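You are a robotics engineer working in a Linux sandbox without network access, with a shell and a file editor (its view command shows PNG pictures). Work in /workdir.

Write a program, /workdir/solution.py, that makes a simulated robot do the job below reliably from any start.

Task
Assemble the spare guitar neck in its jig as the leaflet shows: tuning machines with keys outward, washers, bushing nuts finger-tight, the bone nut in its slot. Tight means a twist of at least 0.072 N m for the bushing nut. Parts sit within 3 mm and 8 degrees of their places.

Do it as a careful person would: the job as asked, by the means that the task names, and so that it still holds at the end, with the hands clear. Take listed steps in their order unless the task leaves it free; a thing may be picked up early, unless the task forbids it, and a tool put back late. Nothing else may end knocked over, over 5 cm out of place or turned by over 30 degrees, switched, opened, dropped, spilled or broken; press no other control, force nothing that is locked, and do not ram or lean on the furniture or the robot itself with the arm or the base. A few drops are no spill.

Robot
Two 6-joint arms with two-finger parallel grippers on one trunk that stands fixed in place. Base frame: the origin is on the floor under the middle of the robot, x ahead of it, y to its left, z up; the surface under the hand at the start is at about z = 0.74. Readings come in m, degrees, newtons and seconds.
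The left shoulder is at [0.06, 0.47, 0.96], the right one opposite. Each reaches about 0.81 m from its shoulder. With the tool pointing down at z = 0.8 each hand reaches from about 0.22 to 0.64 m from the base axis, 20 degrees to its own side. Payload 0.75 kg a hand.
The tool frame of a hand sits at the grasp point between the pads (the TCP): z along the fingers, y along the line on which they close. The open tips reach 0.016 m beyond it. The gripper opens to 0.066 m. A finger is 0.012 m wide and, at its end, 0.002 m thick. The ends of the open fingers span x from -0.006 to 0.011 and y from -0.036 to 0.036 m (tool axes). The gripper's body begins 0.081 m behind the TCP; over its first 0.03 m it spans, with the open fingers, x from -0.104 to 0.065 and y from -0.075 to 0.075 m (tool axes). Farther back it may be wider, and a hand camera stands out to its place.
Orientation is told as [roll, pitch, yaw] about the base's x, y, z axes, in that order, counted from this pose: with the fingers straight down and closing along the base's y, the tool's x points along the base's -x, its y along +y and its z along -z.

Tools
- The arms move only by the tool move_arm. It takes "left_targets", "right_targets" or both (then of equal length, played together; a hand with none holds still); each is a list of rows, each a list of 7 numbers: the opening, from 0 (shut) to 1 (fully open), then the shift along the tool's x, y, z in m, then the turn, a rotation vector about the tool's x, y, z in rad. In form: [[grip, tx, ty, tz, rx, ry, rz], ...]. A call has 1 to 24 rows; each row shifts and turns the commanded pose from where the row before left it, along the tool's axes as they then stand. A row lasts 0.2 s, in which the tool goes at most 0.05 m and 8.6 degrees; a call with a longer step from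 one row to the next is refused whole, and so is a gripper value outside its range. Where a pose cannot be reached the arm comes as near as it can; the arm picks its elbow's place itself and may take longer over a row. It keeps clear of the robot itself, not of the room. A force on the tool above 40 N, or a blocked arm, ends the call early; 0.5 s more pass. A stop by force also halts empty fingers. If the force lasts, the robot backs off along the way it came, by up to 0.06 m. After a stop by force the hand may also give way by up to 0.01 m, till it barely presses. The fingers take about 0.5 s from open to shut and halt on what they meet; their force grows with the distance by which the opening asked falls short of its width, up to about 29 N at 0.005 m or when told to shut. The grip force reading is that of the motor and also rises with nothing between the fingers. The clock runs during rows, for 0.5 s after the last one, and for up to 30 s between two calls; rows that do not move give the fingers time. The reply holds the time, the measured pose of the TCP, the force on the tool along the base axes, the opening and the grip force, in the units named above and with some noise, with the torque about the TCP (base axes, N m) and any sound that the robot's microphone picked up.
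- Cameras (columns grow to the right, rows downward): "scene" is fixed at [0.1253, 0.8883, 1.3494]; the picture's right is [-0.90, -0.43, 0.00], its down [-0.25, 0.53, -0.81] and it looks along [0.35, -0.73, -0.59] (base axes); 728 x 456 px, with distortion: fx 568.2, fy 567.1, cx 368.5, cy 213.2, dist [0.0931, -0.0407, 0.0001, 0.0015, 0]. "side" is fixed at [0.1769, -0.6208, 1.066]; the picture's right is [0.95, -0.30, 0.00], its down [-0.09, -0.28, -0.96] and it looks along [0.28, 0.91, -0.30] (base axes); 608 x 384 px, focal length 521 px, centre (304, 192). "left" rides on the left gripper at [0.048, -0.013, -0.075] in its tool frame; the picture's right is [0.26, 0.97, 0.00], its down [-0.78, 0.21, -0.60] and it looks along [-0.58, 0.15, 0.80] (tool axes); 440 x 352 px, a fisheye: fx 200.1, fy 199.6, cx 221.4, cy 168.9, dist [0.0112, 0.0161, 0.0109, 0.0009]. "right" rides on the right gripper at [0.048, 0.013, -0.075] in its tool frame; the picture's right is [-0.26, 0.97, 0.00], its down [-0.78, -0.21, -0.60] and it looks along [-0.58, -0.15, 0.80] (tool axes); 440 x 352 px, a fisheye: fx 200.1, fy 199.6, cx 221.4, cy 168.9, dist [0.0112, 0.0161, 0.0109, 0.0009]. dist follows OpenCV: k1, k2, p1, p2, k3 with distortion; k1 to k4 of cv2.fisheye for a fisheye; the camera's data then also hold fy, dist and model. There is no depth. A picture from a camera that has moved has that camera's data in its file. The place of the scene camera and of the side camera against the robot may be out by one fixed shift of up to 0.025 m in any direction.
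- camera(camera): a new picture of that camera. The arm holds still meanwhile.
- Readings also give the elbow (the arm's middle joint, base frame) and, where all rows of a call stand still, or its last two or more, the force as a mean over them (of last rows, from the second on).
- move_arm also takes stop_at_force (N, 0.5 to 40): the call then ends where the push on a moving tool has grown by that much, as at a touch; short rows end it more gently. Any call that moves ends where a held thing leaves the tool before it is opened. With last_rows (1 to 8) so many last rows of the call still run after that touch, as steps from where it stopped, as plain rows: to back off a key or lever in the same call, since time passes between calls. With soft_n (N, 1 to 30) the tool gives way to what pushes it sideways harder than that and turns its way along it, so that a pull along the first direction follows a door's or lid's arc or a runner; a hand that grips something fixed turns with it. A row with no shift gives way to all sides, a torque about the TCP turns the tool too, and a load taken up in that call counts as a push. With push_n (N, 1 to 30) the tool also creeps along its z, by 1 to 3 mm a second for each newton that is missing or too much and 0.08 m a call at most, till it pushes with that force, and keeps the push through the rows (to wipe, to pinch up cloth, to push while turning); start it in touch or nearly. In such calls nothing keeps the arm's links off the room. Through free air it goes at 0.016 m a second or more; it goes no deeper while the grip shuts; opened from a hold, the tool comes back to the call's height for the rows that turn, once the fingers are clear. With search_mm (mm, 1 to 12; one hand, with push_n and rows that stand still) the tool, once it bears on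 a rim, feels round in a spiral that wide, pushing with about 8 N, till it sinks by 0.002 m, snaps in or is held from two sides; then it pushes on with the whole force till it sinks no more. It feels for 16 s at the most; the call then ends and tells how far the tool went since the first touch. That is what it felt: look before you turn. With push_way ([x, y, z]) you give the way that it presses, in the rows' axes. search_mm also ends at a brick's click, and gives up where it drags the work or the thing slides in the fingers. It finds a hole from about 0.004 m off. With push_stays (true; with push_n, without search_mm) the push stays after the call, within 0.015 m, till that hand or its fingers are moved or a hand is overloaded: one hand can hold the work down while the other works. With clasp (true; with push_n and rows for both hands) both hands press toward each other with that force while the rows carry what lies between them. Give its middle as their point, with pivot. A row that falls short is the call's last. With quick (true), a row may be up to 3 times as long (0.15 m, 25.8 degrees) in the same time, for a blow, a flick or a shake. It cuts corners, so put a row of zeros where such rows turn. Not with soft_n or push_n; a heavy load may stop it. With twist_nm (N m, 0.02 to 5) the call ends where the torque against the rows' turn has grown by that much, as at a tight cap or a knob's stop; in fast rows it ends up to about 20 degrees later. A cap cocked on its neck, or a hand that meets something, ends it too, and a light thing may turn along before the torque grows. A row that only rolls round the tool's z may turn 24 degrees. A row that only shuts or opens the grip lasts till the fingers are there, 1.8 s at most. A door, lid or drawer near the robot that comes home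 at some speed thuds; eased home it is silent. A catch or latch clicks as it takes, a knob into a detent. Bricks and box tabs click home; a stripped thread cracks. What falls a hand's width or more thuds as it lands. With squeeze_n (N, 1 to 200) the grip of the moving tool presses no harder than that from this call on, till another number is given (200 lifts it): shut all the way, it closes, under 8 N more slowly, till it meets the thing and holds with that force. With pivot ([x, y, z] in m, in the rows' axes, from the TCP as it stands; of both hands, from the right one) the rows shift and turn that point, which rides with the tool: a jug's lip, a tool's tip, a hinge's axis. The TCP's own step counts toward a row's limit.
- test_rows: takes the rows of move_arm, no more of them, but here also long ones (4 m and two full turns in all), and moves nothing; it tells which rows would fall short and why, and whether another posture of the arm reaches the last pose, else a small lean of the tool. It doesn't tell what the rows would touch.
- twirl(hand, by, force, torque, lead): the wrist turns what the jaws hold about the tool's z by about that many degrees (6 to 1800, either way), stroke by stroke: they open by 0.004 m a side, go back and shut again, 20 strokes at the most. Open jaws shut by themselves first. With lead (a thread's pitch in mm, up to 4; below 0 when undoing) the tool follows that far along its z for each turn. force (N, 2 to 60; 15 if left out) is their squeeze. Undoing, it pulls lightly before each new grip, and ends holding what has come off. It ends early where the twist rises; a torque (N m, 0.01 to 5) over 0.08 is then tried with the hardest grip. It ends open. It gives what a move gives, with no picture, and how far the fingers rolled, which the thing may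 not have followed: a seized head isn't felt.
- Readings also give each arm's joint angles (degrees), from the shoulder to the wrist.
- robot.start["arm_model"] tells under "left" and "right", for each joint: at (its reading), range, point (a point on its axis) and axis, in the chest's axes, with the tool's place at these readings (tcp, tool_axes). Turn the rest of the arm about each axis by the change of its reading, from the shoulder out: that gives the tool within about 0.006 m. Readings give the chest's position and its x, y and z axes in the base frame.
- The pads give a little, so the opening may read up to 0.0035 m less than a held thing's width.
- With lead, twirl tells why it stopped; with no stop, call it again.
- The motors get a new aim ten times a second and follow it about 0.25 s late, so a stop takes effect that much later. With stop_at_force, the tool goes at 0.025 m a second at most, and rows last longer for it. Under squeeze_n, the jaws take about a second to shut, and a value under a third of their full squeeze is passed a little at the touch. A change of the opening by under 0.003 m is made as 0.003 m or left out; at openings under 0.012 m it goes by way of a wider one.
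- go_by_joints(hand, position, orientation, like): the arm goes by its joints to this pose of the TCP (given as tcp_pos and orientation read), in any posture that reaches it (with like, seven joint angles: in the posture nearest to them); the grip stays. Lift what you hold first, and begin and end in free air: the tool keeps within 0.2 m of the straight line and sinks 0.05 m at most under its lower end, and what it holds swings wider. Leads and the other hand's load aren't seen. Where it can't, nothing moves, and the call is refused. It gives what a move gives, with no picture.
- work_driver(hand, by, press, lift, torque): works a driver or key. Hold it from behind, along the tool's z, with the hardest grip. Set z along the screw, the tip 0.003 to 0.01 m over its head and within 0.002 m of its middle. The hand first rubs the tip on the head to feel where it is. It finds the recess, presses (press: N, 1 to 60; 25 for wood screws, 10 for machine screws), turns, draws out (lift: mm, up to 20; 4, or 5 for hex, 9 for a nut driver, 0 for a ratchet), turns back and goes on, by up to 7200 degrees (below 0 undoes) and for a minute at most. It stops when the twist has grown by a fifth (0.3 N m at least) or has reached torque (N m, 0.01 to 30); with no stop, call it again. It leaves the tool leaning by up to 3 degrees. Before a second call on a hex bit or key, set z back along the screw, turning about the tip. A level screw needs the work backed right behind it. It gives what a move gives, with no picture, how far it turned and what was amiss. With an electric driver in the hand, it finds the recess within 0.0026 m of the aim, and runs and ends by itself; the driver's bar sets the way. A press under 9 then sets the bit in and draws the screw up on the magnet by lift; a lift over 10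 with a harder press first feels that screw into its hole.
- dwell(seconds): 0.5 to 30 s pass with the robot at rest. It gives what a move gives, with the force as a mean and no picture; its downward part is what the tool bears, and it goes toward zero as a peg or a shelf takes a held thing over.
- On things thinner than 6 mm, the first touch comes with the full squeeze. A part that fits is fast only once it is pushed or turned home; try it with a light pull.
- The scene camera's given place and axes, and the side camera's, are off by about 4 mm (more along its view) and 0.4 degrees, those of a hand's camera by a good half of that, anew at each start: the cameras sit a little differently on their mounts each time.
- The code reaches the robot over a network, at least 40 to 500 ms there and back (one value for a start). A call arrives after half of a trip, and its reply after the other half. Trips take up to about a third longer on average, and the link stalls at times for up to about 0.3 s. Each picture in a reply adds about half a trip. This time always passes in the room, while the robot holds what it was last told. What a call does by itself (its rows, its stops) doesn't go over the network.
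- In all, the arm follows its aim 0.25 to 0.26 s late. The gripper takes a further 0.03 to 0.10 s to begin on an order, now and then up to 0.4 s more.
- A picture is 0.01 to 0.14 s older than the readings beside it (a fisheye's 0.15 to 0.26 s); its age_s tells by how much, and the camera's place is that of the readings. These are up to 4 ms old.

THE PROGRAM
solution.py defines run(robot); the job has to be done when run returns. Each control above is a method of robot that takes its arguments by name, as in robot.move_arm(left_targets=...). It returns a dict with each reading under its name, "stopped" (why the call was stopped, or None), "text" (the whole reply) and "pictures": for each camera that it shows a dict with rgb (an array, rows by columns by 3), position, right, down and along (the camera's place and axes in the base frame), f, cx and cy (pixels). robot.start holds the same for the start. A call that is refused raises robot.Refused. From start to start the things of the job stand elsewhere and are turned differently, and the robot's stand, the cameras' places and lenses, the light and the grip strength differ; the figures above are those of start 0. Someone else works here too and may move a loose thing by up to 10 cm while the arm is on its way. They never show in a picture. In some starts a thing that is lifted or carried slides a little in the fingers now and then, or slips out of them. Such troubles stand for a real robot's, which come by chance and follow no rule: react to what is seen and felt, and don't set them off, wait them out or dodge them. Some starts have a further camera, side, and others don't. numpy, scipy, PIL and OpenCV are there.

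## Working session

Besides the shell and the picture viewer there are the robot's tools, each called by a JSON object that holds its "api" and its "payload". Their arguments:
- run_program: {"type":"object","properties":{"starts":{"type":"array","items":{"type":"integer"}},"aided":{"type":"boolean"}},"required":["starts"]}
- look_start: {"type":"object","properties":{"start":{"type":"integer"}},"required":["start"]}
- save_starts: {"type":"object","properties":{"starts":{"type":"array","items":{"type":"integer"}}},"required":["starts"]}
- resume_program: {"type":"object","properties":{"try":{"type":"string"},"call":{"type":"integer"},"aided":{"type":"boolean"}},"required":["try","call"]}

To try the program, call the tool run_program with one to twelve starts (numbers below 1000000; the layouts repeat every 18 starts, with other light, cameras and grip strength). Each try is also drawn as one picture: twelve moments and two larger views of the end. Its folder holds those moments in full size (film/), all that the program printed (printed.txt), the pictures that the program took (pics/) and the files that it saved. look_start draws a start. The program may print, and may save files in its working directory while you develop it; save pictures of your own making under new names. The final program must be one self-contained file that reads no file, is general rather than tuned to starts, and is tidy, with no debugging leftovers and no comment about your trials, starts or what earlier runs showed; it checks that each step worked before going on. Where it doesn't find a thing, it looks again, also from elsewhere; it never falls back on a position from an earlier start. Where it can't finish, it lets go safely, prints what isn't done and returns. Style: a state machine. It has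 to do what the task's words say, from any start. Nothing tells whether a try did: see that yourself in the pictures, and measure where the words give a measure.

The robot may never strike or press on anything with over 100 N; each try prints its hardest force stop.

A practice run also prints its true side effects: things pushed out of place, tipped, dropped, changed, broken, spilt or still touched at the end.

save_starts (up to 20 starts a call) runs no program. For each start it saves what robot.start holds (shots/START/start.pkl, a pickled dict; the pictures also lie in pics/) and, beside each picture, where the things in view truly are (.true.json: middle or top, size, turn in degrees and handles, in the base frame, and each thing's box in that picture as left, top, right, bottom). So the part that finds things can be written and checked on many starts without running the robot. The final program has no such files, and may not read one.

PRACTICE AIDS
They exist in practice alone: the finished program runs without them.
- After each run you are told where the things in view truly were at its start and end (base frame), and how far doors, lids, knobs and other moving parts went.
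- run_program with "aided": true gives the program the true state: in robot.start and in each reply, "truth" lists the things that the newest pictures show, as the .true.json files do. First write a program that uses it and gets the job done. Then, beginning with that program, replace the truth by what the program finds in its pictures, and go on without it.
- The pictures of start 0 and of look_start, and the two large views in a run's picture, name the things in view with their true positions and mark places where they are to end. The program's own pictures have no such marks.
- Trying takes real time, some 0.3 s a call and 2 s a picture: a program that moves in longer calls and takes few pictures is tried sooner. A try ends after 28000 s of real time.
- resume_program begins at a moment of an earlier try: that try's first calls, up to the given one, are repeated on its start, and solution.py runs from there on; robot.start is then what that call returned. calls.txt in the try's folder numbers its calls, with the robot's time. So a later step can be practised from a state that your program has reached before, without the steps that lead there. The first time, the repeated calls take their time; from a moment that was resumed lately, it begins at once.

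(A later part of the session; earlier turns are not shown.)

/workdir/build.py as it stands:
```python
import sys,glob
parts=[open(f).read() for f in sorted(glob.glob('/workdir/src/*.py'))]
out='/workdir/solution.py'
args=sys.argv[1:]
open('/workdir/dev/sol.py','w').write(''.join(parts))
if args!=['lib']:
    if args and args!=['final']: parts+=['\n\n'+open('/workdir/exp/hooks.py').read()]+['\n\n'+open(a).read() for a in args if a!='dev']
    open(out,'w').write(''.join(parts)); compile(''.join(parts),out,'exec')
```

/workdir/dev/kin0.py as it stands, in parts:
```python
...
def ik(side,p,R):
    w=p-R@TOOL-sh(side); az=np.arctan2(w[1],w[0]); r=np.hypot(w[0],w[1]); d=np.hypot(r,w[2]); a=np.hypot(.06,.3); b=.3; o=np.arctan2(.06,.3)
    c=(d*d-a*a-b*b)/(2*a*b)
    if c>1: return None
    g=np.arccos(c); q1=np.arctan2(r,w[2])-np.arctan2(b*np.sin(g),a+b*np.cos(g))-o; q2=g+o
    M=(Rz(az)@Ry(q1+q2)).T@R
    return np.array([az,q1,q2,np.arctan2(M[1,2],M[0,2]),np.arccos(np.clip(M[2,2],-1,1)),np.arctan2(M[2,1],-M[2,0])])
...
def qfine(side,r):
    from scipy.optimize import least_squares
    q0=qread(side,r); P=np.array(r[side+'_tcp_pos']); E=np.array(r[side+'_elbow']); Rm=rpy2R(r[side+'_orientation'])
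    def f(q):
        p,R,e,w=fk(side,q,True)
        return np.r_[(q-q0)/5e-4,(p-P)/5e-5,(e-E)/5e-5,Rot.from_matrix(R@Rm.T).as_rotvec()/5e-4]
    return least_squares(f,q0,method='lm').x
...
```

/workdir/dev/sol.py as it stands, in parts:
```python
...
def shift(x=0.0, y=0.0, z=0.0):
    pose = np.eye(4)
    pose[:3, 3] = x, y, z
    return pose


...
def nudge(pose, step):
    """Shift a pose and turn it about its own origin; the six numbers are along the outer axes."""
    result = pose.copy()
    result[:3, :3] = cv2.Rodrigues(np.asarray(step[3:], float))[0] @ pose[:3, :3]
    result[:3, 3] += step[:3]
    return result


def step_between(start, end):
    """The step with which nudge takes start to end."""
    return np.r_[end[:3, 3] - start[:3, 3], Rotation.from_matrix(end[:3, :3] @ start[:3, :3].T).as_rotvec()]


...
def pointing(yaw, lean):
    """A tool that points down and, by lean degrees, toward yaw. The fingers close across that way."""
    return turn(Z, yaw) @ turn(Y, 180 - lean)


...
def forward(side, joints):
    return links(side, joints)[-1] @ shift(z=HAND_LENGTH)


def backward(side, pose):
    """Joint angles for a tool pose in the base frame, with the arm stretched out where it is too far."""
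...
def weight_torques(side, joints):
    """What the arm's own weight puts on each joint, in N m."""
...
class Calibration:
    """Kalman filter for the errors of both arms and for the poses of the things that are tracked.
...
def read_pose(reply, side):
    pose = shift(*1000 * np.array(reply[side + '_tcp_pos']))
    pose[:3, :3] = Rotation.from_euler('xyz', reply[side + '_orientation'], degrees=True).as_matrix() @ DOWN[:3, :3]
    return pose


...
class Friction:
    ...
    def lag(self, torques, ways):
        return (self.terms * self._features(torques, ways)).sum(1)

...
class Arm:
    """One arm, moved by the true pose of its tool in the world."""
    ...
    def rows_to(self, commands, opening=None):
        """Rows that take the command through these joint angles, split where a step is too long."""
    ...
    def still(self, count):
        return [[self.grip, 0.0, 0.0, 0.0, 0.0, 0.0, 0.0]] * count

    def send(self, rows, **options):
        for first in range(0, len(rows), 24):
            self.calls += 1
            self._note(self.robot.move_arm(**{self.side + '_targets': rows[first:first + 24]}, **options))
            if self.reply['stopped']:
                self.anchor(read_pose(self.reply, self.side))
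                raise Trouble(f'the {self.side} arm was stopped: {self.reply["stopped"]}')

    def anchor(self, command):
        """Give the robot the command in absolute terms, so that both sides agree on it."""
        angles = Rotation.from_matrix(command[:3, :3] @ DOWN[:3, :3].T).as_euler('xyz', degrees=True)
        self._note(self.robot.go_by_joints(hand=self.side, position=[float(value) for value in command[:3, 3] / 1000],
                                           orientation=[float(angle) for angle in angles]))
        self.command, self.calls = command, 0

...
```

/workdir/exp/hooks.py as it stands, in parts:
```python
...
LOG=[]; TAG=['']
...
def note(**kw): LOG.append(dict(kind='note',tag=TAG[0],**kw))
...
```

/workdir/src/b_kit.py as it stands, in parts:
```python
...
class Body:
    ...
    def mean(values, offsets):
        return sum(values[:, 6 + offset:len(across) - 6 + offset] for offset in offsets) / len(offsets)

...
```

```bash
cd /workdir; cat > tmp/m3.py <<'E'
import sys,pickle; sys.path.insert(0,'/workdir/dev')
from kin0 import *
np.set_printoptions(precision=2,suppress=True,linewidth=220,floatmode='fixed',sign=' ')
s='right'
A=[e for e in pickle.load(open(f'/workdir/runs/004_start0/log.pkl','rb')) if e['kind']=='move' and isinstance(e['tag'],tuple)]
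Q=np.array([np.degrees(qfine(s,e['reply'])) for e in A]); C=np.array([np.degrees(ik(s,e['p'],e['R'])) for e in A])
for j in range(6):
    k=[i for i,e in enumerate(A) if e['tag'][1]==j]; print('joint',j,'rms step of all joints',np.diff(Q[k],axis=0).std(0))
for j in (0,5):
  for i in [i for i,e in enumerate(A) if e['tag'][1]==j][:24]:
    e=A[i]; r=e['reply']; print(e['tag'],Q[i]-C[i],(np.array(r['right_tcp_pos'])-e['p'])*1000)
E
python3 tmp/m3.py
```

```text
joint 0 rms step of all joints [ 0.19  0.05  0.06  0.14  0.13  0.15]
joint 1 rms step of all joints [ 0.03  0.25  0.06  0.21  0.31  0.19]
joint 2 rms step of all joints [ 0.01  0.03  0.46  0.17  0.39  0.07]
joint 3 rms step of all joints [ 0.01  0.01  0.03  0.48  0.14  0.17]
joint 4 rms step of all joints [ 0.01  0.02  0.03  0.13  0.44  0.06]
joint 5 rms step of all joints [ 0.01  0.01  0.02  0.18  0.14  0.48]
('tri', 0, 1) [ 0.02  0.48  0.94  0.03  0.21  0.07] [ -4.90  -4.93 -11.00]
('tri', 0, 2) [-0.17  0.65  0.85  0.06  0.23 -0.22] [ -3.49  -6.15 -12.30]
('tri', 0, 3) [-0.31  0.65  0.81  0.08  0.29 -0.25] [ -2.47  -7.07 -12.20]
('tri', 0, 4) [-0.26  0.68  0.79 -0.07  0.24 -0.02] [ -2.26  -6.78 -12.30]
('tri', 0, 5) [-0.28  0.72  0.71 -0.06  0.42  0.06] [ -2.43  -7.19 -12.40]
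('tri', 0, 6) [-0.26  0.71  0.71 -0.14  0.36  0.06] [ -2.20  -6.89 -12.20]
('tri', 0, 7) [-0.20  0.72  0.67 -0.41  0.34  0.48] [ -1.87  -6.69 -12.20]
('tri', 0, 8) [-0.26  0.85  0.45 -0.42  0.52  0.45] [ -1.23  -7.08 -12.30]
('tri', 0, 7) [-0.05  0.88  0.40 -0.40  0.50  0.45] [ -2.67  -5.29 -12.20]
('tri', 0, 6) [ 0.16  0.87  0.40  0.14  0.30 -0.10] [ -4.80  -2.59 -11.90]
('tri', 0, 5) [ 0.25  0.83  0.45  0.05  0.24 -0.07] [ -5.33  -1.89 -11.90]
('tri', 0, 4) [ 0.30  0.88  0.42  0.08  0.26 -0.05] [ -5.86  -1.48 -12.10]
('tri', 0, 3) [ 0.34  0.95  0.31 -0.02  0.18 -0.04] [ -5.47  -0.87 -12.00]
('tri', 0, 2) [ 0.39  0.90  0.42  0.00  0.06 -0.07] [ -5.99  -0.35 -12.10]
('tri', 0, 1) [ 0.39  0.93  0.38 -0.04  0.08 -0.05] [ -5.90  -0.53 -12.00]
('tri', 0, 0) [ 0.32  0.90  0.42 -0.02  0.41 -0.01] [ -6.10  -1.90 -12.50]
('tri', 0, -1) [ 0.42  0.94  0.38 -0.04  0.41 -0.04] [ -6.80  -1.07 -12.60]
('tri', 0, -2) [ 0.34  0.96  0.34 -0.02  0.42 -0.09] [ -6.19  -1.53 -12.60]
('tri', 0, -3) [ 0.45  0.97  0.35 -0.17  0.42 -0.02] [ -6.78  -0.98 -12.70]
('tri', 0, -4) [ 0.37  0.97  0.36 -0.16  0.40 -0.06] [ -6.16  -1.53 -12.80]
('tri', 0, -5) [ 0.33  0.95  0.38 -0.16  0.38 -0.04] [ -5.94  -1.58 -12.70]
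('tri', 0, -6) [ 0.28  0.90  0.47  0.13  0.16 -0.13] [ -5.72  -1.42 -12.60]
('tri', 0, -7) [ 0.26  0.94  0.44  0.14  0.16 -0.14] [ -5.58  -1.45 -12.80]
('tri', 0, -8) [ 0.24  0.94  0.40  0.19  0.20 -0.18] [ -5.55  -1.38 -12.50]
('tri', 5, 1) [-0.02  1.04  0.32  0.12  0.12 -0.43] [ -3.30  -3.20 -12.80]
('tri', 5, 2) [-0.02  1.04  0.34  0.15  0.13 -0.84] [ -3.40  -3.30 -12.90]
('tri', 5, 3) [-0.04  1.03  0.34  0.20  0.58 -0.56] [ -4.30  -4.50 -13.40]
('tri', 5, 4) [-0.04  1.03  0.32  0.20  0.58 -0.96] [ -4.20  -4.40 -13.30]
('tri', 5, 5) [-0.04  1.03  0.33  0.20  0.58 -0.49] [ -4.20  -4.40 -13.30]
('tri', 5, 6) [-0.05  1.02  0.32  0.36  0.58 -0.86] [ -4.40  -4.20 -13.20]
('tri', 5, 7) [-0.05  1.04  0.28  0.39  0.69 -0.46] [ -4.50  -4.30 -13.30]
('tri', 5, 8) [-0.06  1.04  0.26  0.38  0.66 -0.86] [ -4.30  -4.20 -13.10]
('tri', 5, 7) [-0.06  1.03  0.23  0.38  0.66 -0.46] [ -4.20  -4.10 -12.90]
('tri', 5, 6) [-0.03  1.05  0.20 -0.01  0.29  0.15] [ -2.80  -3.40 -12.50]
('tri', 5, 5) [-0.04  1.05  0.21  0.10  0.29  0.07] [ -3.00  -3.30 -12.50]
('tri', 5, 4) [-0.03  1.06  0.21  0.21  0.28 -0.05] [ -3.20  -3.10 -12.60]
('tri', 5, 3) [-0.05  1.06  0.23 -0.20  0.38  0.37] [ -2.70  -4.10 -12.90]
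('tri', 5, 2) [-0.03  1.07  0.23 -0.20  0.37  0.54] [ -2.80  -4.00 -13.00]
('tri', 5, 1) [-0.03  1.06  0.25 -0.08  0.38  0.32] [ -3.10  -3.90 -13.00]
('tri', 5, 0) [-0.03  1.06  0.24 -0.00  0.38  0.44] [ -3.20  -3.80 -13.00]
('tri', 5, -1) [-0.05  1.05  0.26  0.07  0.39  0.23] [ -3.30  -3.90 -13.00]
('tri', 5, -2) [-0.04  1.06  0.25  0.09  0.42  0.34] [ -3.40  -3.80 -13.00]
('tri', 5, -3) [-0.03  1.07  0.24  0.20  0.42  0.22] [ -3.60  -3.60 -13.10]
('tri', 5, -4) [-0.04  1.07  0.24  0.29  0.42  0.25] [ -3.70  -3.50 -13.10]
('tri', 5, -5) [-0.03  1.06  0.27 -0.11  0.64  0.62] [ -3.80  -4.70 -13.40]
('tri', 5, -6) [-0.02  1.08  0.24  0.01  0.29  0.02] [ -3.10  -3.40 -13.00]
('tri', 5, -7) [-0.02  1.08  0.25  0.09  0.29  0.01] [ -3.30  -3.40 -13.10]
('tri', 5, -8) [-0.03  1.07  0.27  0.20  0.28 -0.07] [ -3.50  -3.30 -13.20]
```

```bash
cd /workdir; cat > exp/e2.py <<'E'
def experiment(robot):
    cal=Calibration(robot.start,[]); a=Arm(robot,'left',cal); s='left'
    q0=backward(s,shift(520,30,880)@pointing(-40,30)); rng=np.random.default_rng(0); sg=np.radians([1,1.3,1,1,1,1])
    def rec(tag):
        c=backward(s,a.command); note(t=tag,c=c,q=a.joints,d=step_between(a.command,read_pose(a.reply,s)),clk=robot.clock)
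    def gj(q): a.anchor(forward(s,q))
    gj(q0)
    for k in range(10):
        d=np.radians(rng.uniform(-.7,.7,6)); gj(q0+d-2*sg); gj(q0+d); rec('gj'); a.send(a.still(2)); rec('gj+')
    for j,st in ((5,.25),(0,.08),(4,.2)):
        gj(q0-2*sg); gj(q0)
        for k in range(1,9):
            q=q0.copy(); q[j]+=np.radians(st*k); gj(q); rec('gj%d'%j)
    for k in range(8):
        gj(q0-2*sg); q=q0.copy()
        a.send(a.rows_to([q0-sg*f for f in np.linspace(2,0,23)[1:]])+a.still(2)); rec('slow')
    gj(q0-2*sg); gj(q0)
    for k in range(1,17):
        a.send(a.rows_to([q0+sg*.06*k])+a.still(1)); rec('tiny')
    gj(q0-2*sg); gj(q0)
    for k in range(1,17):
        gj(q0+sg*.06*k); rec('gjtiny')
    for k in range(8):
        gj(q0-2*sg); a.send(a.rows_to([q0-sg*f for f in (1.33,.67,0)])+a.still(2),stop_at_force=39); rec('saf')
E
python3 build.py exp/e2.py
```

```text
(no output)
```

{"api": "run_program", "payload": {"starts": [0], "aided": true}}

```text
start 0: the program ran to its end; ended at 203 s after 129 calls; force stops 0; side effects: none; picture: runs/009_start0/film.png
truly, at the start (base frame, m): guitar neck middle [0.633, 0.215, 0.775], turned -90.0 degrees; tuning machine middle [0.39, 0.483, 0.76], turned 97.0 degrees; washer middle [0.383, 0.117, 0.749], turned -96.0 degrees; tuning machine middle [0.358, 0.346, 0.76], turned -98.0 degrees; washer middle [0.375, 0.076, 0.749], turned -71.0 degrees; tuning machine middle [0.436, 0.217, 0.76], turned 27.0 degrees; washer middle [0.403, 0.043, 0.757], turned -90.0 degrees; tuning machine middle [0.403, 0.398, 0.76], turned -80.0 degrees; washer middle [0.403, 0.007, 0.757], turned -90.0 degrees; tuning machine middle [0.433, 0.559, 0.76], turned -110.0 degrees; washer middle [0.363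, -0.029, 0.749], turned -91.0 degrees; tuning machine middle [0.347, 0.27, 0.76], turned -62.0 degrees; washer middle [0.403, -0.065, 0.757], turned -90.0 degrees; bone nut middle [0.383, -0.103, 0.76], turned -90.0 degrees; bushing nut middle [0.364, 0.44, 0.746], turned 124.0 degrees; bushing nut middle [0.604, 0.255, 0.746], turned -33.0 degrees
truly, at the end (base frame, m): guitar neck middle [0.633, 0.215, 0.775], turned -90.0 degrees; tuning machine middle [0.39, 0.483, 0.76], turned 97.0 degrees; washer middle [0.383, 0.117, 0.749], turned -96.0 degrees; tuning machine middle [0.358, 0.346, 0.76], turned -98.0 degrees; washer middle [0.375, 0.076, 0.749], turned -71.0 degrees; tuning machine middle [0.436, 0.217, 0.76], turned 27.0 degrees; washer middle [0.403, 0.043, 0.757], turned -90.0 degrees; tuning machine middle [0.403, 0.398, 0.76], turned -80.0 degrees; washer middle [0.403, 0.007, 0.757], turned -90.0 degrees; tuning machine middle [0.433, 0.559, 0.76], turned -110.0 degrees; washer middle [0.363, -0.029, 0.749], turned -91.0 degrees; tuning machine middle [0.347, 0.27, 0.76], turned -62.0 degrees; washer middle [0.403, -0.065, 0.757], turned -90.0 degrees; bone nut middle [0.383, -0.103, 0.76], turned -90.0 degrees; bushing nut middle [0.364, 0.44, 0.746], turned 124.0 degrees; bushing nut middle [0.604, 0.255, 0.746], turned -33.0 degrees
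```

```bash
cd /workdir; cat > tmp/m4.py <<'E'
import pickle,numpy as np,sys,glob
np.set_printoptions(precision=2,suppress=True,linewidth=220,floatmode='fixed',sign=' ')
N=[e for e in pickle.load(open(sorted(glob.glob('/workdir/runs/*/log.pkl'))[-1],'rb')) if e['kind']=='note']
for t in dict.fromkeys(e['t'] for e in N):
    E=[e for e in N if e['t']==t]; lag=np.degrees([e['q']-e['c'] for e in E]); d=np.array([e['d'] for e in E])*[1,1,1,57.3,57.3,57.3]
    print(t,'mean',lag.mean(0),'sd',lag.std(0),'cart sd',d.std(0),'dt %.1f'%np.diff([e['clk'] for e in E]).mean())
    if t in sys.argv[1:]:
        for l,x in zip(lag,d): print('    ',l,x)
E
python3 tmp/m4.py gj5 gj0 tiny gjtiny
```

```text
gj mean [-0.07  0.51  0.24 -0.13 -0.11 -0.30] sd [ 0.04  0.07  0.16  0.16  0.18  0.19] cart sd [ 0.34  0.28  0.46  0.07  0.14  0.09] dt 3.5
gj+ mean [-0.05  0.56  0.33 -0.09  0.01 -0.25] sd [ 0.06  0.09  0.18  0.17  0.23  0.24] cart sd [ 0.31  0.58  0.84  0.14  0.19  0.13] dt 3.5
gj5 mean [ 0.07  0.71  0.33 -0.10  0.13 -0.21] sd [ 0.01  0.04  0.20  0.20  0.18  0.25] cart sd [ 0.74  0.84  1.57  0.23  0.20  0.18] dt 1.1
     [ 0.07  0.71 -0.03 -0.51  0.18 -0.11] [-1.40  0.70 -8.10  0.22  0.99  0.32]
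     [ 0.06  0.66  0.10  0.15  0.16 -0.41] [-0.60  2.10 -8.20  0.59  0.68  0.38]
     [ 0.06  0.65  0.19  0.16  0.07 -0.67] [-0.70  2.20 -8.60  0.50  0.76  0.60]
     [ 0.06  0.70  0.49 -0.19 -0.10  0.10] [ -2.00   2.20 -10.90   0.67   0.87   0.02]
     [ 0.08  0.68  0.53 -0.07 -0.02 -0.04] [ -1.90   2.90 -11.10   0.77   0.91   0.13]
     [ 0.08  0.76  0.42 -0.18  0.41  0.06] [ -2.70   3.40 -11.90   1.01   1.23   0.10]
     [ 0.08  0.76  0.43 -0.18  0.39 -0.19] [ -2.70   3.40 -12.00   0.92   1.30   0.32]
     [ 0.08  0.72  0.52  0.02 -0.05 -0.41] [ -1.70   3.00 -11.40   0.69   0.97   0.43]
gj0 mean [-0.24  0.73  0.36 -0.20  0.19  0.20] sd [ 0.10  0.04  0.06  0.12  0.14  0.14] cart sd [ 0.63  0.80  0.36  0.12  0.09  0.19] dt 1.1
     [-0.07  0.68  0.35 -0.22  0.25  0.04] [ -3.31   1.46 -10.40   0.77   1.05  -0.03]
     [-0.14  0.71  0.33 -0.23  0.25  0.05] [ -3.83   0.81 -10.50   0.77   1.05  -0.11]
     [-0.22  0.75  0.26 -0.17  0.39  0.10] [ -4.44   0.37 -10.70   0.90   1.07  -0.24]
     [-0.21  0.74  0.34 -0.30  0.31  0.36] [ -4.65   0.32 -11.00   0.90   1.07  -0.42]
     [-0.28  0.67  0.49 -0.25 -0.07  0.33] [ -4.76  -0.62 -10.60   0.70   0.84  -0.50]
     [-0.31  0.73  0.39 -0.24  0.07  0.28] [ -4.97  -0.77 -10.80   0.77   0.92  -0.48]
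     [-0.32  0.78  0.34 -0.29  0.06  0.38] [ -4.98  -1.02 -11.10   0.77   0.92  -0.56]
     [-0.39  0.78  0.38  0.11  0.25  0.10] [ -5.39  -0.37 -11.60   1.10   0.91  -0.49]
gj4 mean [-0.02  0.67  0.48  0.01  0.02 -0.09] sd [ 0.02  0.06  0.09  0.13  0.22  0.05] cart sd [ 0.47  0.47  0.74  0.16  0.17  0.04] dt 1.1
slow mean [-0.33  0.57  0.48 -0.07 -0.07 -0.13] sd [ 0.06  0.09  0.04  0.13  0.14  0.08] cart sd [ 0.52  0.43  1.20  0.17  0.15  0.06] dt 6.8
tiny mean [-0.23  0.64  0.50 -0.25  0.01  0.00] sd [ 0.08  0.09  0.19  0.12  0.24  0.13] cart sd [ 1.14  0.55  1.59  0.20  0.20  0.16] dt 1.3
     [-0.07  0.61  0.06 -0.26  0.23 -0.39] [-2.27  0.32 -7.53  0.30  0.93  0.36]
     [-0.09  0.59  0.30 -0.21  0.11  0.18] [-2.93  0.73 -8.77  0.63  0.80 -0.19]
     [-0.16  0.56  0.39 -0.28  0.05  0.13] [-3.69  0.25 -8.91  0.56  0.87 -0.18]
     [-0.25  0.58  0.48 -0.10  0.26 -0.14] [ -4.85   0.66 -10.05   0.81   1.05  -0.08]
     [-0.25  0.55  0.38 -0.20  0.20 -0.12] [-4.50 -0.03 -8.89  0.61  0.97 -0.07]
     [-0.17  0.43  0.64 -0.38 -0.26  0.11] [-4.05 -0.03 -8.63  0.34  0.81 -0.16]
     [-0.20  0.63  0.64 -0.32  0.06  0.07] [ -5.10   0.78 -11.28   0.73   1.15  -0.16]
     [-0.24  0.64  0.46 -0.37 -0.17  0.01] [-4.44 -0.72 -9.83  0.40  0.91 -0.15]
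     [-0.24  0.69  0.50 -0.41  0.25 -0.01] [ -5.58   0.38 -11.28   0.72   1.30  -0.09]
     [-0.21  0.79  0.33 -0.46  0.21  0.10] [ -4.91   0.08 -11.24   0.65   1.23  -0.14]
     [-0.25  0.71  0.34 -0.04 -0.09  0.06] [-3.84 -0.33 -9.90  0.66  0.71 -0.30]
     [-0.26  0.63  0.80 -0.12 -0.57  0.04] [ -4.47  -0.13 -11.26   0.52   0.70  -0.29]
     [-0.30  0.79  0.80 -0.16  0.07 -0.01] [ -6.50   1.16 -14.02   1.04   1.31  -0.23]
     [-0.34  0.76  0.65 -0.15  0.06 -0.01] [ -6.22   0.25 -12.68   0.91   1.16  -0.28]
     [-0.32  0.66  0.63 -0.21 -0.43 -0.01] [ -4.93  -0.97 -10.75   0.45   0.77  -0.27]
     [-0.37  0.61  0.55 -0.28  0.21  0.06] [ -6.44  -0.38 -10.62   0.77   1.16  -0.32]
gjtiny mean [-0.27  0.59  0.36 -0.12  0.08 -0.24] sd [ 0.08  0.08  0.07  0.16  0.14  0.13] cart sd [ 0.95  0.67  0.90  0.12  0.20  0.07] dt 1.1
     [-0.04  0.53  0.36 -0.11  0.01  0.04] [-2.27  1.22 -8.33  0.57  0.70 -0.04]
     [-0.12  0.45  0.36 -0.02 -0.00 -0.14] [-2.63  0.63 -7.47  0.50  0.64  0.01]
     [-0.22  0.48  0.38  0.13  0.07 -0.31] [-3.39  0.35 -8.01  0.62  0.68  0.02]
     [-0.25  0.47  0.45  0.04 -0.09 -0.33] [-3.65 -0.14 -8.05  0.49  0.67  0.02]
     [-0.29  0.59  0.45  0.00 -0.00 -0.31] [-4.40 -0.23 -9.49  0.61  0.84 -0.02]
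     [-0.28  0.52  0.43  0.04 -0.10 -0.37] [-3.85 -0.43 -8.43  0.47  0.70  0.03]
     [-0.31  0.57  0.38 -0.03  0.20 -0.32] [-4.80 -0.22 -9.08  0.66  0.94 -0.01]
     [-0.32  0.61  0.29 -0.12  0.05 -0.32] [-4.44 -1.02 -8.73  0.46  0.85 -0.00]
     [-0.34  0.70  0.34 -0.13  0.31 -0.38] [ -5.48  -0.32 -10.48   0.72   1.17   0.05]
     [-0.38  0.70  0.21 -0.21  0.25 -0.41] [-5.31 -1.32 -9.44  0.52  1.08  0.06]
     [-0.23  0.59  0.35 -0.31  0.00 -0.17] [-4.24 -0.53 -8.90  0.38  0.94  0.02]
     [-0.31  0.70  0.23 -0.27  0.24 -0.32] [-4.97 -0.83 -9.56  0.51  1.10  0.07]
     [-0.30  0.63  0.42 -0.42 -0.09 -0.17] [-5.00 -1.14 -9.52  0.31  1.01 -0.02]
     [-0.27  0.69  0.44 -0.40  0.33 -0.12] [ -5.82   0.25 -10.98   0.70   1.34  -0.01]
     [-0.26  0.66  0.34 -0.02  0.17 -0.07] [-4.43  0.23 -9.75  0.78  0.88 -0.18]
     [-0.32  0.58  0.34 -0.07 -0.04 -0.14] [-4.34 -0.88 -8.52  0.51  0.72 -0.17]
saf mean [-0.18  0.47  0.38 -0.35  0.03  0.02] sd [ 0.07  0.13  0.25  0.24  0.14  0.17] cart sd [ 0.88  0.55  0.50  0.15  0.14  0.07] dt 4.7
```

```bash
cd /workdir; cat > exp/e2.py <<'E'
def experiment(robot):
    cal=Calibration(robot.start,[]); s='left'; a=Arm(robot,s,cal); rng=np.random.default_rng(0)
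    def rec(tag):
        c=backward(s,a.command); note(t=tag,c=c,q=a.joints,d=step_between(a.command,read_pose(a.reply,s)),clk=robot.clock,raw=a.reply[s+'_joint angles'])
    for name,T0 in (('far',shift(520,30,860)@pointing(-43,25)),('near',shift(400,250,860)@pointing(-33,0))):
        a.anchor(T0); az=np.radians(-43 if name=='far' else -33); rad=np.array([np.cos(az),np.sin(az),0]); lat=np.cross(Z,rad)
        for tag,drift,n,h,gj in (('none',0,3,12,0),('d1.5',1.5,3,12,0),('d3',3,3,12,0),('d3n2',3,2,12,0),('d3gj',3,1,12,1),('d2h4',2,2,4,0)):
            w=np.radians(drift)*(rad+0.6*lat+Z*0.0)
            for k in range(9):
                T=nudge(T0,np.r_[rng.uniform(-2,2,3),0,0,0]); q=backward(s,T); qs=backward(s,nudge(T,np.r_[0,0,h,w]))
                qs[5]=q[5]-np.radians(drift)
                ways=np.sign(q-qs)*(abs(q-qs)>1e-4); tq=weight_torques(s,q)
                if k==0: print(name,tag,np.degrees(q-qs))
                cmd=lambda x,wy: x-a.friction.lag(tq,wy)
                a.send(a.rows_to([cmd(qs+(qs-q)*.3,-ways),cmd(qs,ways)])+a.still(1))
                if gj: a.anchor(forward(s,cmd(q,ways)))
                else: a.send(a.rows_to([cmd(qs+(q-qs)*(i+1)/n,ways) for i in range(n)])+a.still(1))
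                rec(name+tag); LOG[-1]['d']=step_between(T,read_pose(a.reply,s))
            a.anchor(a.command)
E
python3 build.py exp/e2.py; sed -i "s/'cart sd'/'\\\\n      cart mean',d.mean(0),'cart sd'/" tmp/m4.py
```

```text
(no output)
```

{"api": "run_program", "payload": {"starts": [0], "aided": true}}

```text
start 0: the program ran to its end; ended at 339 s after 230 calls; force stops 0; side effects: none; picture: runs/010_start0/film.png
truly, at the start (base frame, m): guitar neck middle [0.633, 0.215, 0.775], turned -90.0 degrees; tuning machine middle [0.39, 0.483, 0.76], turned 97.0 degrees; washer middle [0.383, 0.117, 0.749], turned -96.0 degrees; tuning machine middle [0.358, 0.346, 0.76], turned -98.0 degrees; washer middle [0.375, 0.076, 0.749], turned -71.0 degrees; tuning machine middle [0.436, 0.217, 0.76], turned 27.0 degrees; washer middle [0.403, 0.043, 0.757], turned -90.0 degrees; tuning machine middle [0.403, 0.398, 0.76], turned -80.0 degrees; washer middle [0.403, 0.007, 0.757], turned -90.0 degrees; tuning machine middle [0.433, 0.559, 0.76], turned -110.0 degrees; washer middle [0.363, -0.029, 0.749], turned -91.0 degrees; tuning machine middle [0.347, 0.27, 0.76], turned -62.0 degrees; washer middle [0.403, -0.065, 0.757], turned -90.0 degrees; bone nut middle [0.383, -0.103, 0.76], turned -90.0 degrees; bushing nut middle [0.364, 0.44, 0.746], turned 124.0 degrees; bushing nut middle [0.604, 0.255, 0.746], turned -33.0 degrees
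truly, at the end (base frame, m): guitar neck middle [0.633, 0.215, 0.775], turned -90.0 degrees; tuning machine middle [0.39, 0.483, 0.76], turned 97.0 degrees; washer middle [0.383, 0.117, 0.749], turned -96.0 degrees; tuning machine middle [0.358, 0.346, 0.76], turned -98.0 degrees; washer middle [0.375, 0.076, 0.749], turned -71.0 degrees; tuning machine middle [0.436, 0.217, 0.76], turned 27.0 degrees; washer middle [0.403, 0.043, 0.757], turned -90.0 degrees; tuning machine middle [0.403, 0.398, 0.76], turned -80.0 degrees; washer middle [0.403, 0.007, 0.757], turned -90.0 degrees; tuning machine middle [0.433, 0.559, 0.76], turned -110.0 degrees; washer middle [0.363, -0.029, 0.749], turned -91.0 degrees; tuning machine middle [0.347, 0.27, 0.76], turned -62.0 degrees; washer middle [0.403, -0.065, 0.757], turned -90.0 degrees; bone nut middle [0.383, -0.103, 0.76], turned -90.0 degrees; bushing nut middle [0.364, 0.44, 0.746], turned 124.0 degrees; bushing nut middle [0.604, 0.255, 0.746], turned -33.0 degrees
far none [ 0.    0.77  0.9   0.01 -1.67  0.  ]
far d1.5 [ 0.49  0.05  2.5  -1.91 -3.49  1.5 ]
far d3 [ 0.97 -0.7   4.14 -3.71 -5.38  3.  ]
far d3n2 [ 0.97 -0.7   4.13 -3.72 -5.36  3.  ]
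far d3gj [ 0.97 -0.65  4.04 -3.74 -5.33  3.  ]
far d2h4 [ 0.65 -0.64  2.33 -2.58 -2.95  2.  ]
near none [ 0.   1.2  0.8 -0.  -2.   0. ]
near d1.5 [ 0.73  0.68  1.59 -1.72 -3.2   1.5 ]
near d3 [ 1.45  0.13  2.4  -3.37 -4.44  3.  ]
near d3n2 [ 1.46  0.15  2.38 -3.38 -4.44  3.  ]
near d3gj [ 1.46  0.16  2.37 -3.39 -4.43  3.  ]
near d2h4 [ 0.98 -0.28  1.32 -2.31 -2.28  2.  ]
```

```bash
cd /workdir; python3 tmp/m4.py
```

```text
farnone mean [ 0.11  0.59  0.19 -0.12  0.23  0.01] sd [ 0.09  0.09  0.19  0.11  0.13  0.23] 
      cart mean [ 0.99  1.05 -1.42  0.04 -0.08  0.08] cart sd [ 0.44  1.05  0.82  0.16  0.06  0.20] dt 3.2
fard1.5 mean [-0.31  0.83  0.05  0.10  0.28 -0.30] sd [ 0.07  0.14  0.23  0.16  0.19  0.14] 
      cart mean [-0.40 -0.47 -3.24  0.03  0.14 -0.06] cart sd [ 0.48  0.42  1.20  0.11  0.10  0.05] dt 3.2
fard3 mean [-0.33  2.20  0.11  0.16  0.37 -0.41] sd [ 0.04  0.07  0.18  0.17  0.11  0.15] 
      cart mean [-0.38 -0.47 -0.29 -0.07  0.01  0.02] cart sd [ 0.59  0.55  0.82  0.12  0.07  0.11] dt 3.2
fard3n2 mean [-0.24  2.18  0.24  0.16  0.24 -0.37] sd [ 0.05  0.13  0.28  0.17  0.24  0.16] 
      cart mean [ 0.13  0.27 -0.67 -0.08 -0.01  0.07] cart sd [ 0.63  0.39  0.35  0.11  0.12  0.10] dt 2.9
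fard3gj mean [-0.28  2.26 -0.03  0.37  0.45 -0.44] sd [ 0.06  0.11  0.21  0.16  0.20  0.19] 
      cart mean [ 0.55  0.11 -0.18  0.07 -0.12  0.04] cart sd [ 0.28  0.47  1.40  0.12  0.13  0.13] dt 2.6
fard2h4 mean [-0.31  2.37 -0.12  0.19  0.43 -0.32] sd [ 0.06  0.12  0.30  0.14  0.32  0.14] 
      cart mean [ 0.14 -0.70 -0.74 -0.03 -0.03 -0.06] cart sd [ 0.45  0.64  1.32  0.11  0.11  0.09] dt 2.9
nearnone mean [-0.11  0.39 -0.01 -0.01  0.27  0.09] sd [ 0.13  0.09  0.15  0.04  0.15  0.11] 
      cart mean [-0.67 -0.53 -0.99  0.06  0.12 -0.19] cart sd [ 0.55  0.89  0.50  0.05  0.07  0.07] dt 3.2
neard1.5 mean [-0.33  0.41  0.01  0.25  0.12 -0.36] sd [ 0.07  0.08  0.17  0.11  0.16  0.14] 
      cart mean [-0.04 -0.19 -1.19  0.05 -0.01 -0.07] cart sd [ 0.52  0.47  0.56  0.09  0.08  0.09] dt 3.1
neard3 mean [-0.32  0.50  0.10  0.13  0.10 -0.31] sd [ 0.09  0.10  0.14  0.06  0.14  0.12] 
      cart mean [-0.80 -0.07 -2.26  0.06  0.19 -0.04] cart sd [ 0.48  0.46  0.52  0.06  0.10  0.08] dt 3.1
neard3n2 mean [-0.26  0.41 -0.08  0.16  0.31 -0.35] sd [ 0.13  0.07  0.11  0.13  0.11  0.22] 
      cart mean [ 0.01  0.03 -0.84  0.04  0.12  0.04] cart sd [ 0.70  0.60  0.63  0.11  0.08  0.11] dt 2.9
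neard3gj mean [-0.28  0.41 -0.02  0.17  0.19 -0.36] sd [ 0.05  0.05  0.08  0.08  0.14  0.13] 
      cart mean [-0.04 -0.08 -1.08  0.02  0.07  0.02] cart sd [ 0.21  0.27  0.35  0.07  0.10  0.09] dt 2.6
neard2h4 mean [-0.39  1.44  0.07  0.20  0.18 -0.39] sd [ 0.09  0.12  0.20  0.11  0.22  0.25] 
      cart mean [-0.41 -0.65  0.65 -0.08 -0.13 -0.07] cart sd [ 0.51  0.55  0.69  0.10  0.13  0.19] dt 2.9
```

```bash
cd /workdir; ls; wc -l src/*.py exp/*.py; cat build.py
```

```text
build.py
dev
exp
pics
runs
shots
solution.py
src
start0
tmp
  179 src/a_geometry.py
  224 src/b_kit.py
  281 src/c_hand.py
  187 src/d_arm.py
   38 exp/e1.py
   14 exp/e1b.py
   19 exp/e2.py
   36 exp/hooks.py
  978 total
import sys,glob
parts=[open(f).read() for f in sorted(glob.glob('/workdir/src/*.py'))]
out='/workdir/solution.py'
args=sys.argv[1:]
open('/workdir/dev/sol.py','w').write(''.join(parts))
if args!=['lib']:
    if args and args!=['final']: parts+=['\n\n'+open('/workdir/exp/hooks.py').read()]+['\n\n'+open(a).read() for a in args if a!='dev']
    open(out,'w').write(''.join(parts)); compile(''.join(parts),out,'exec')
```

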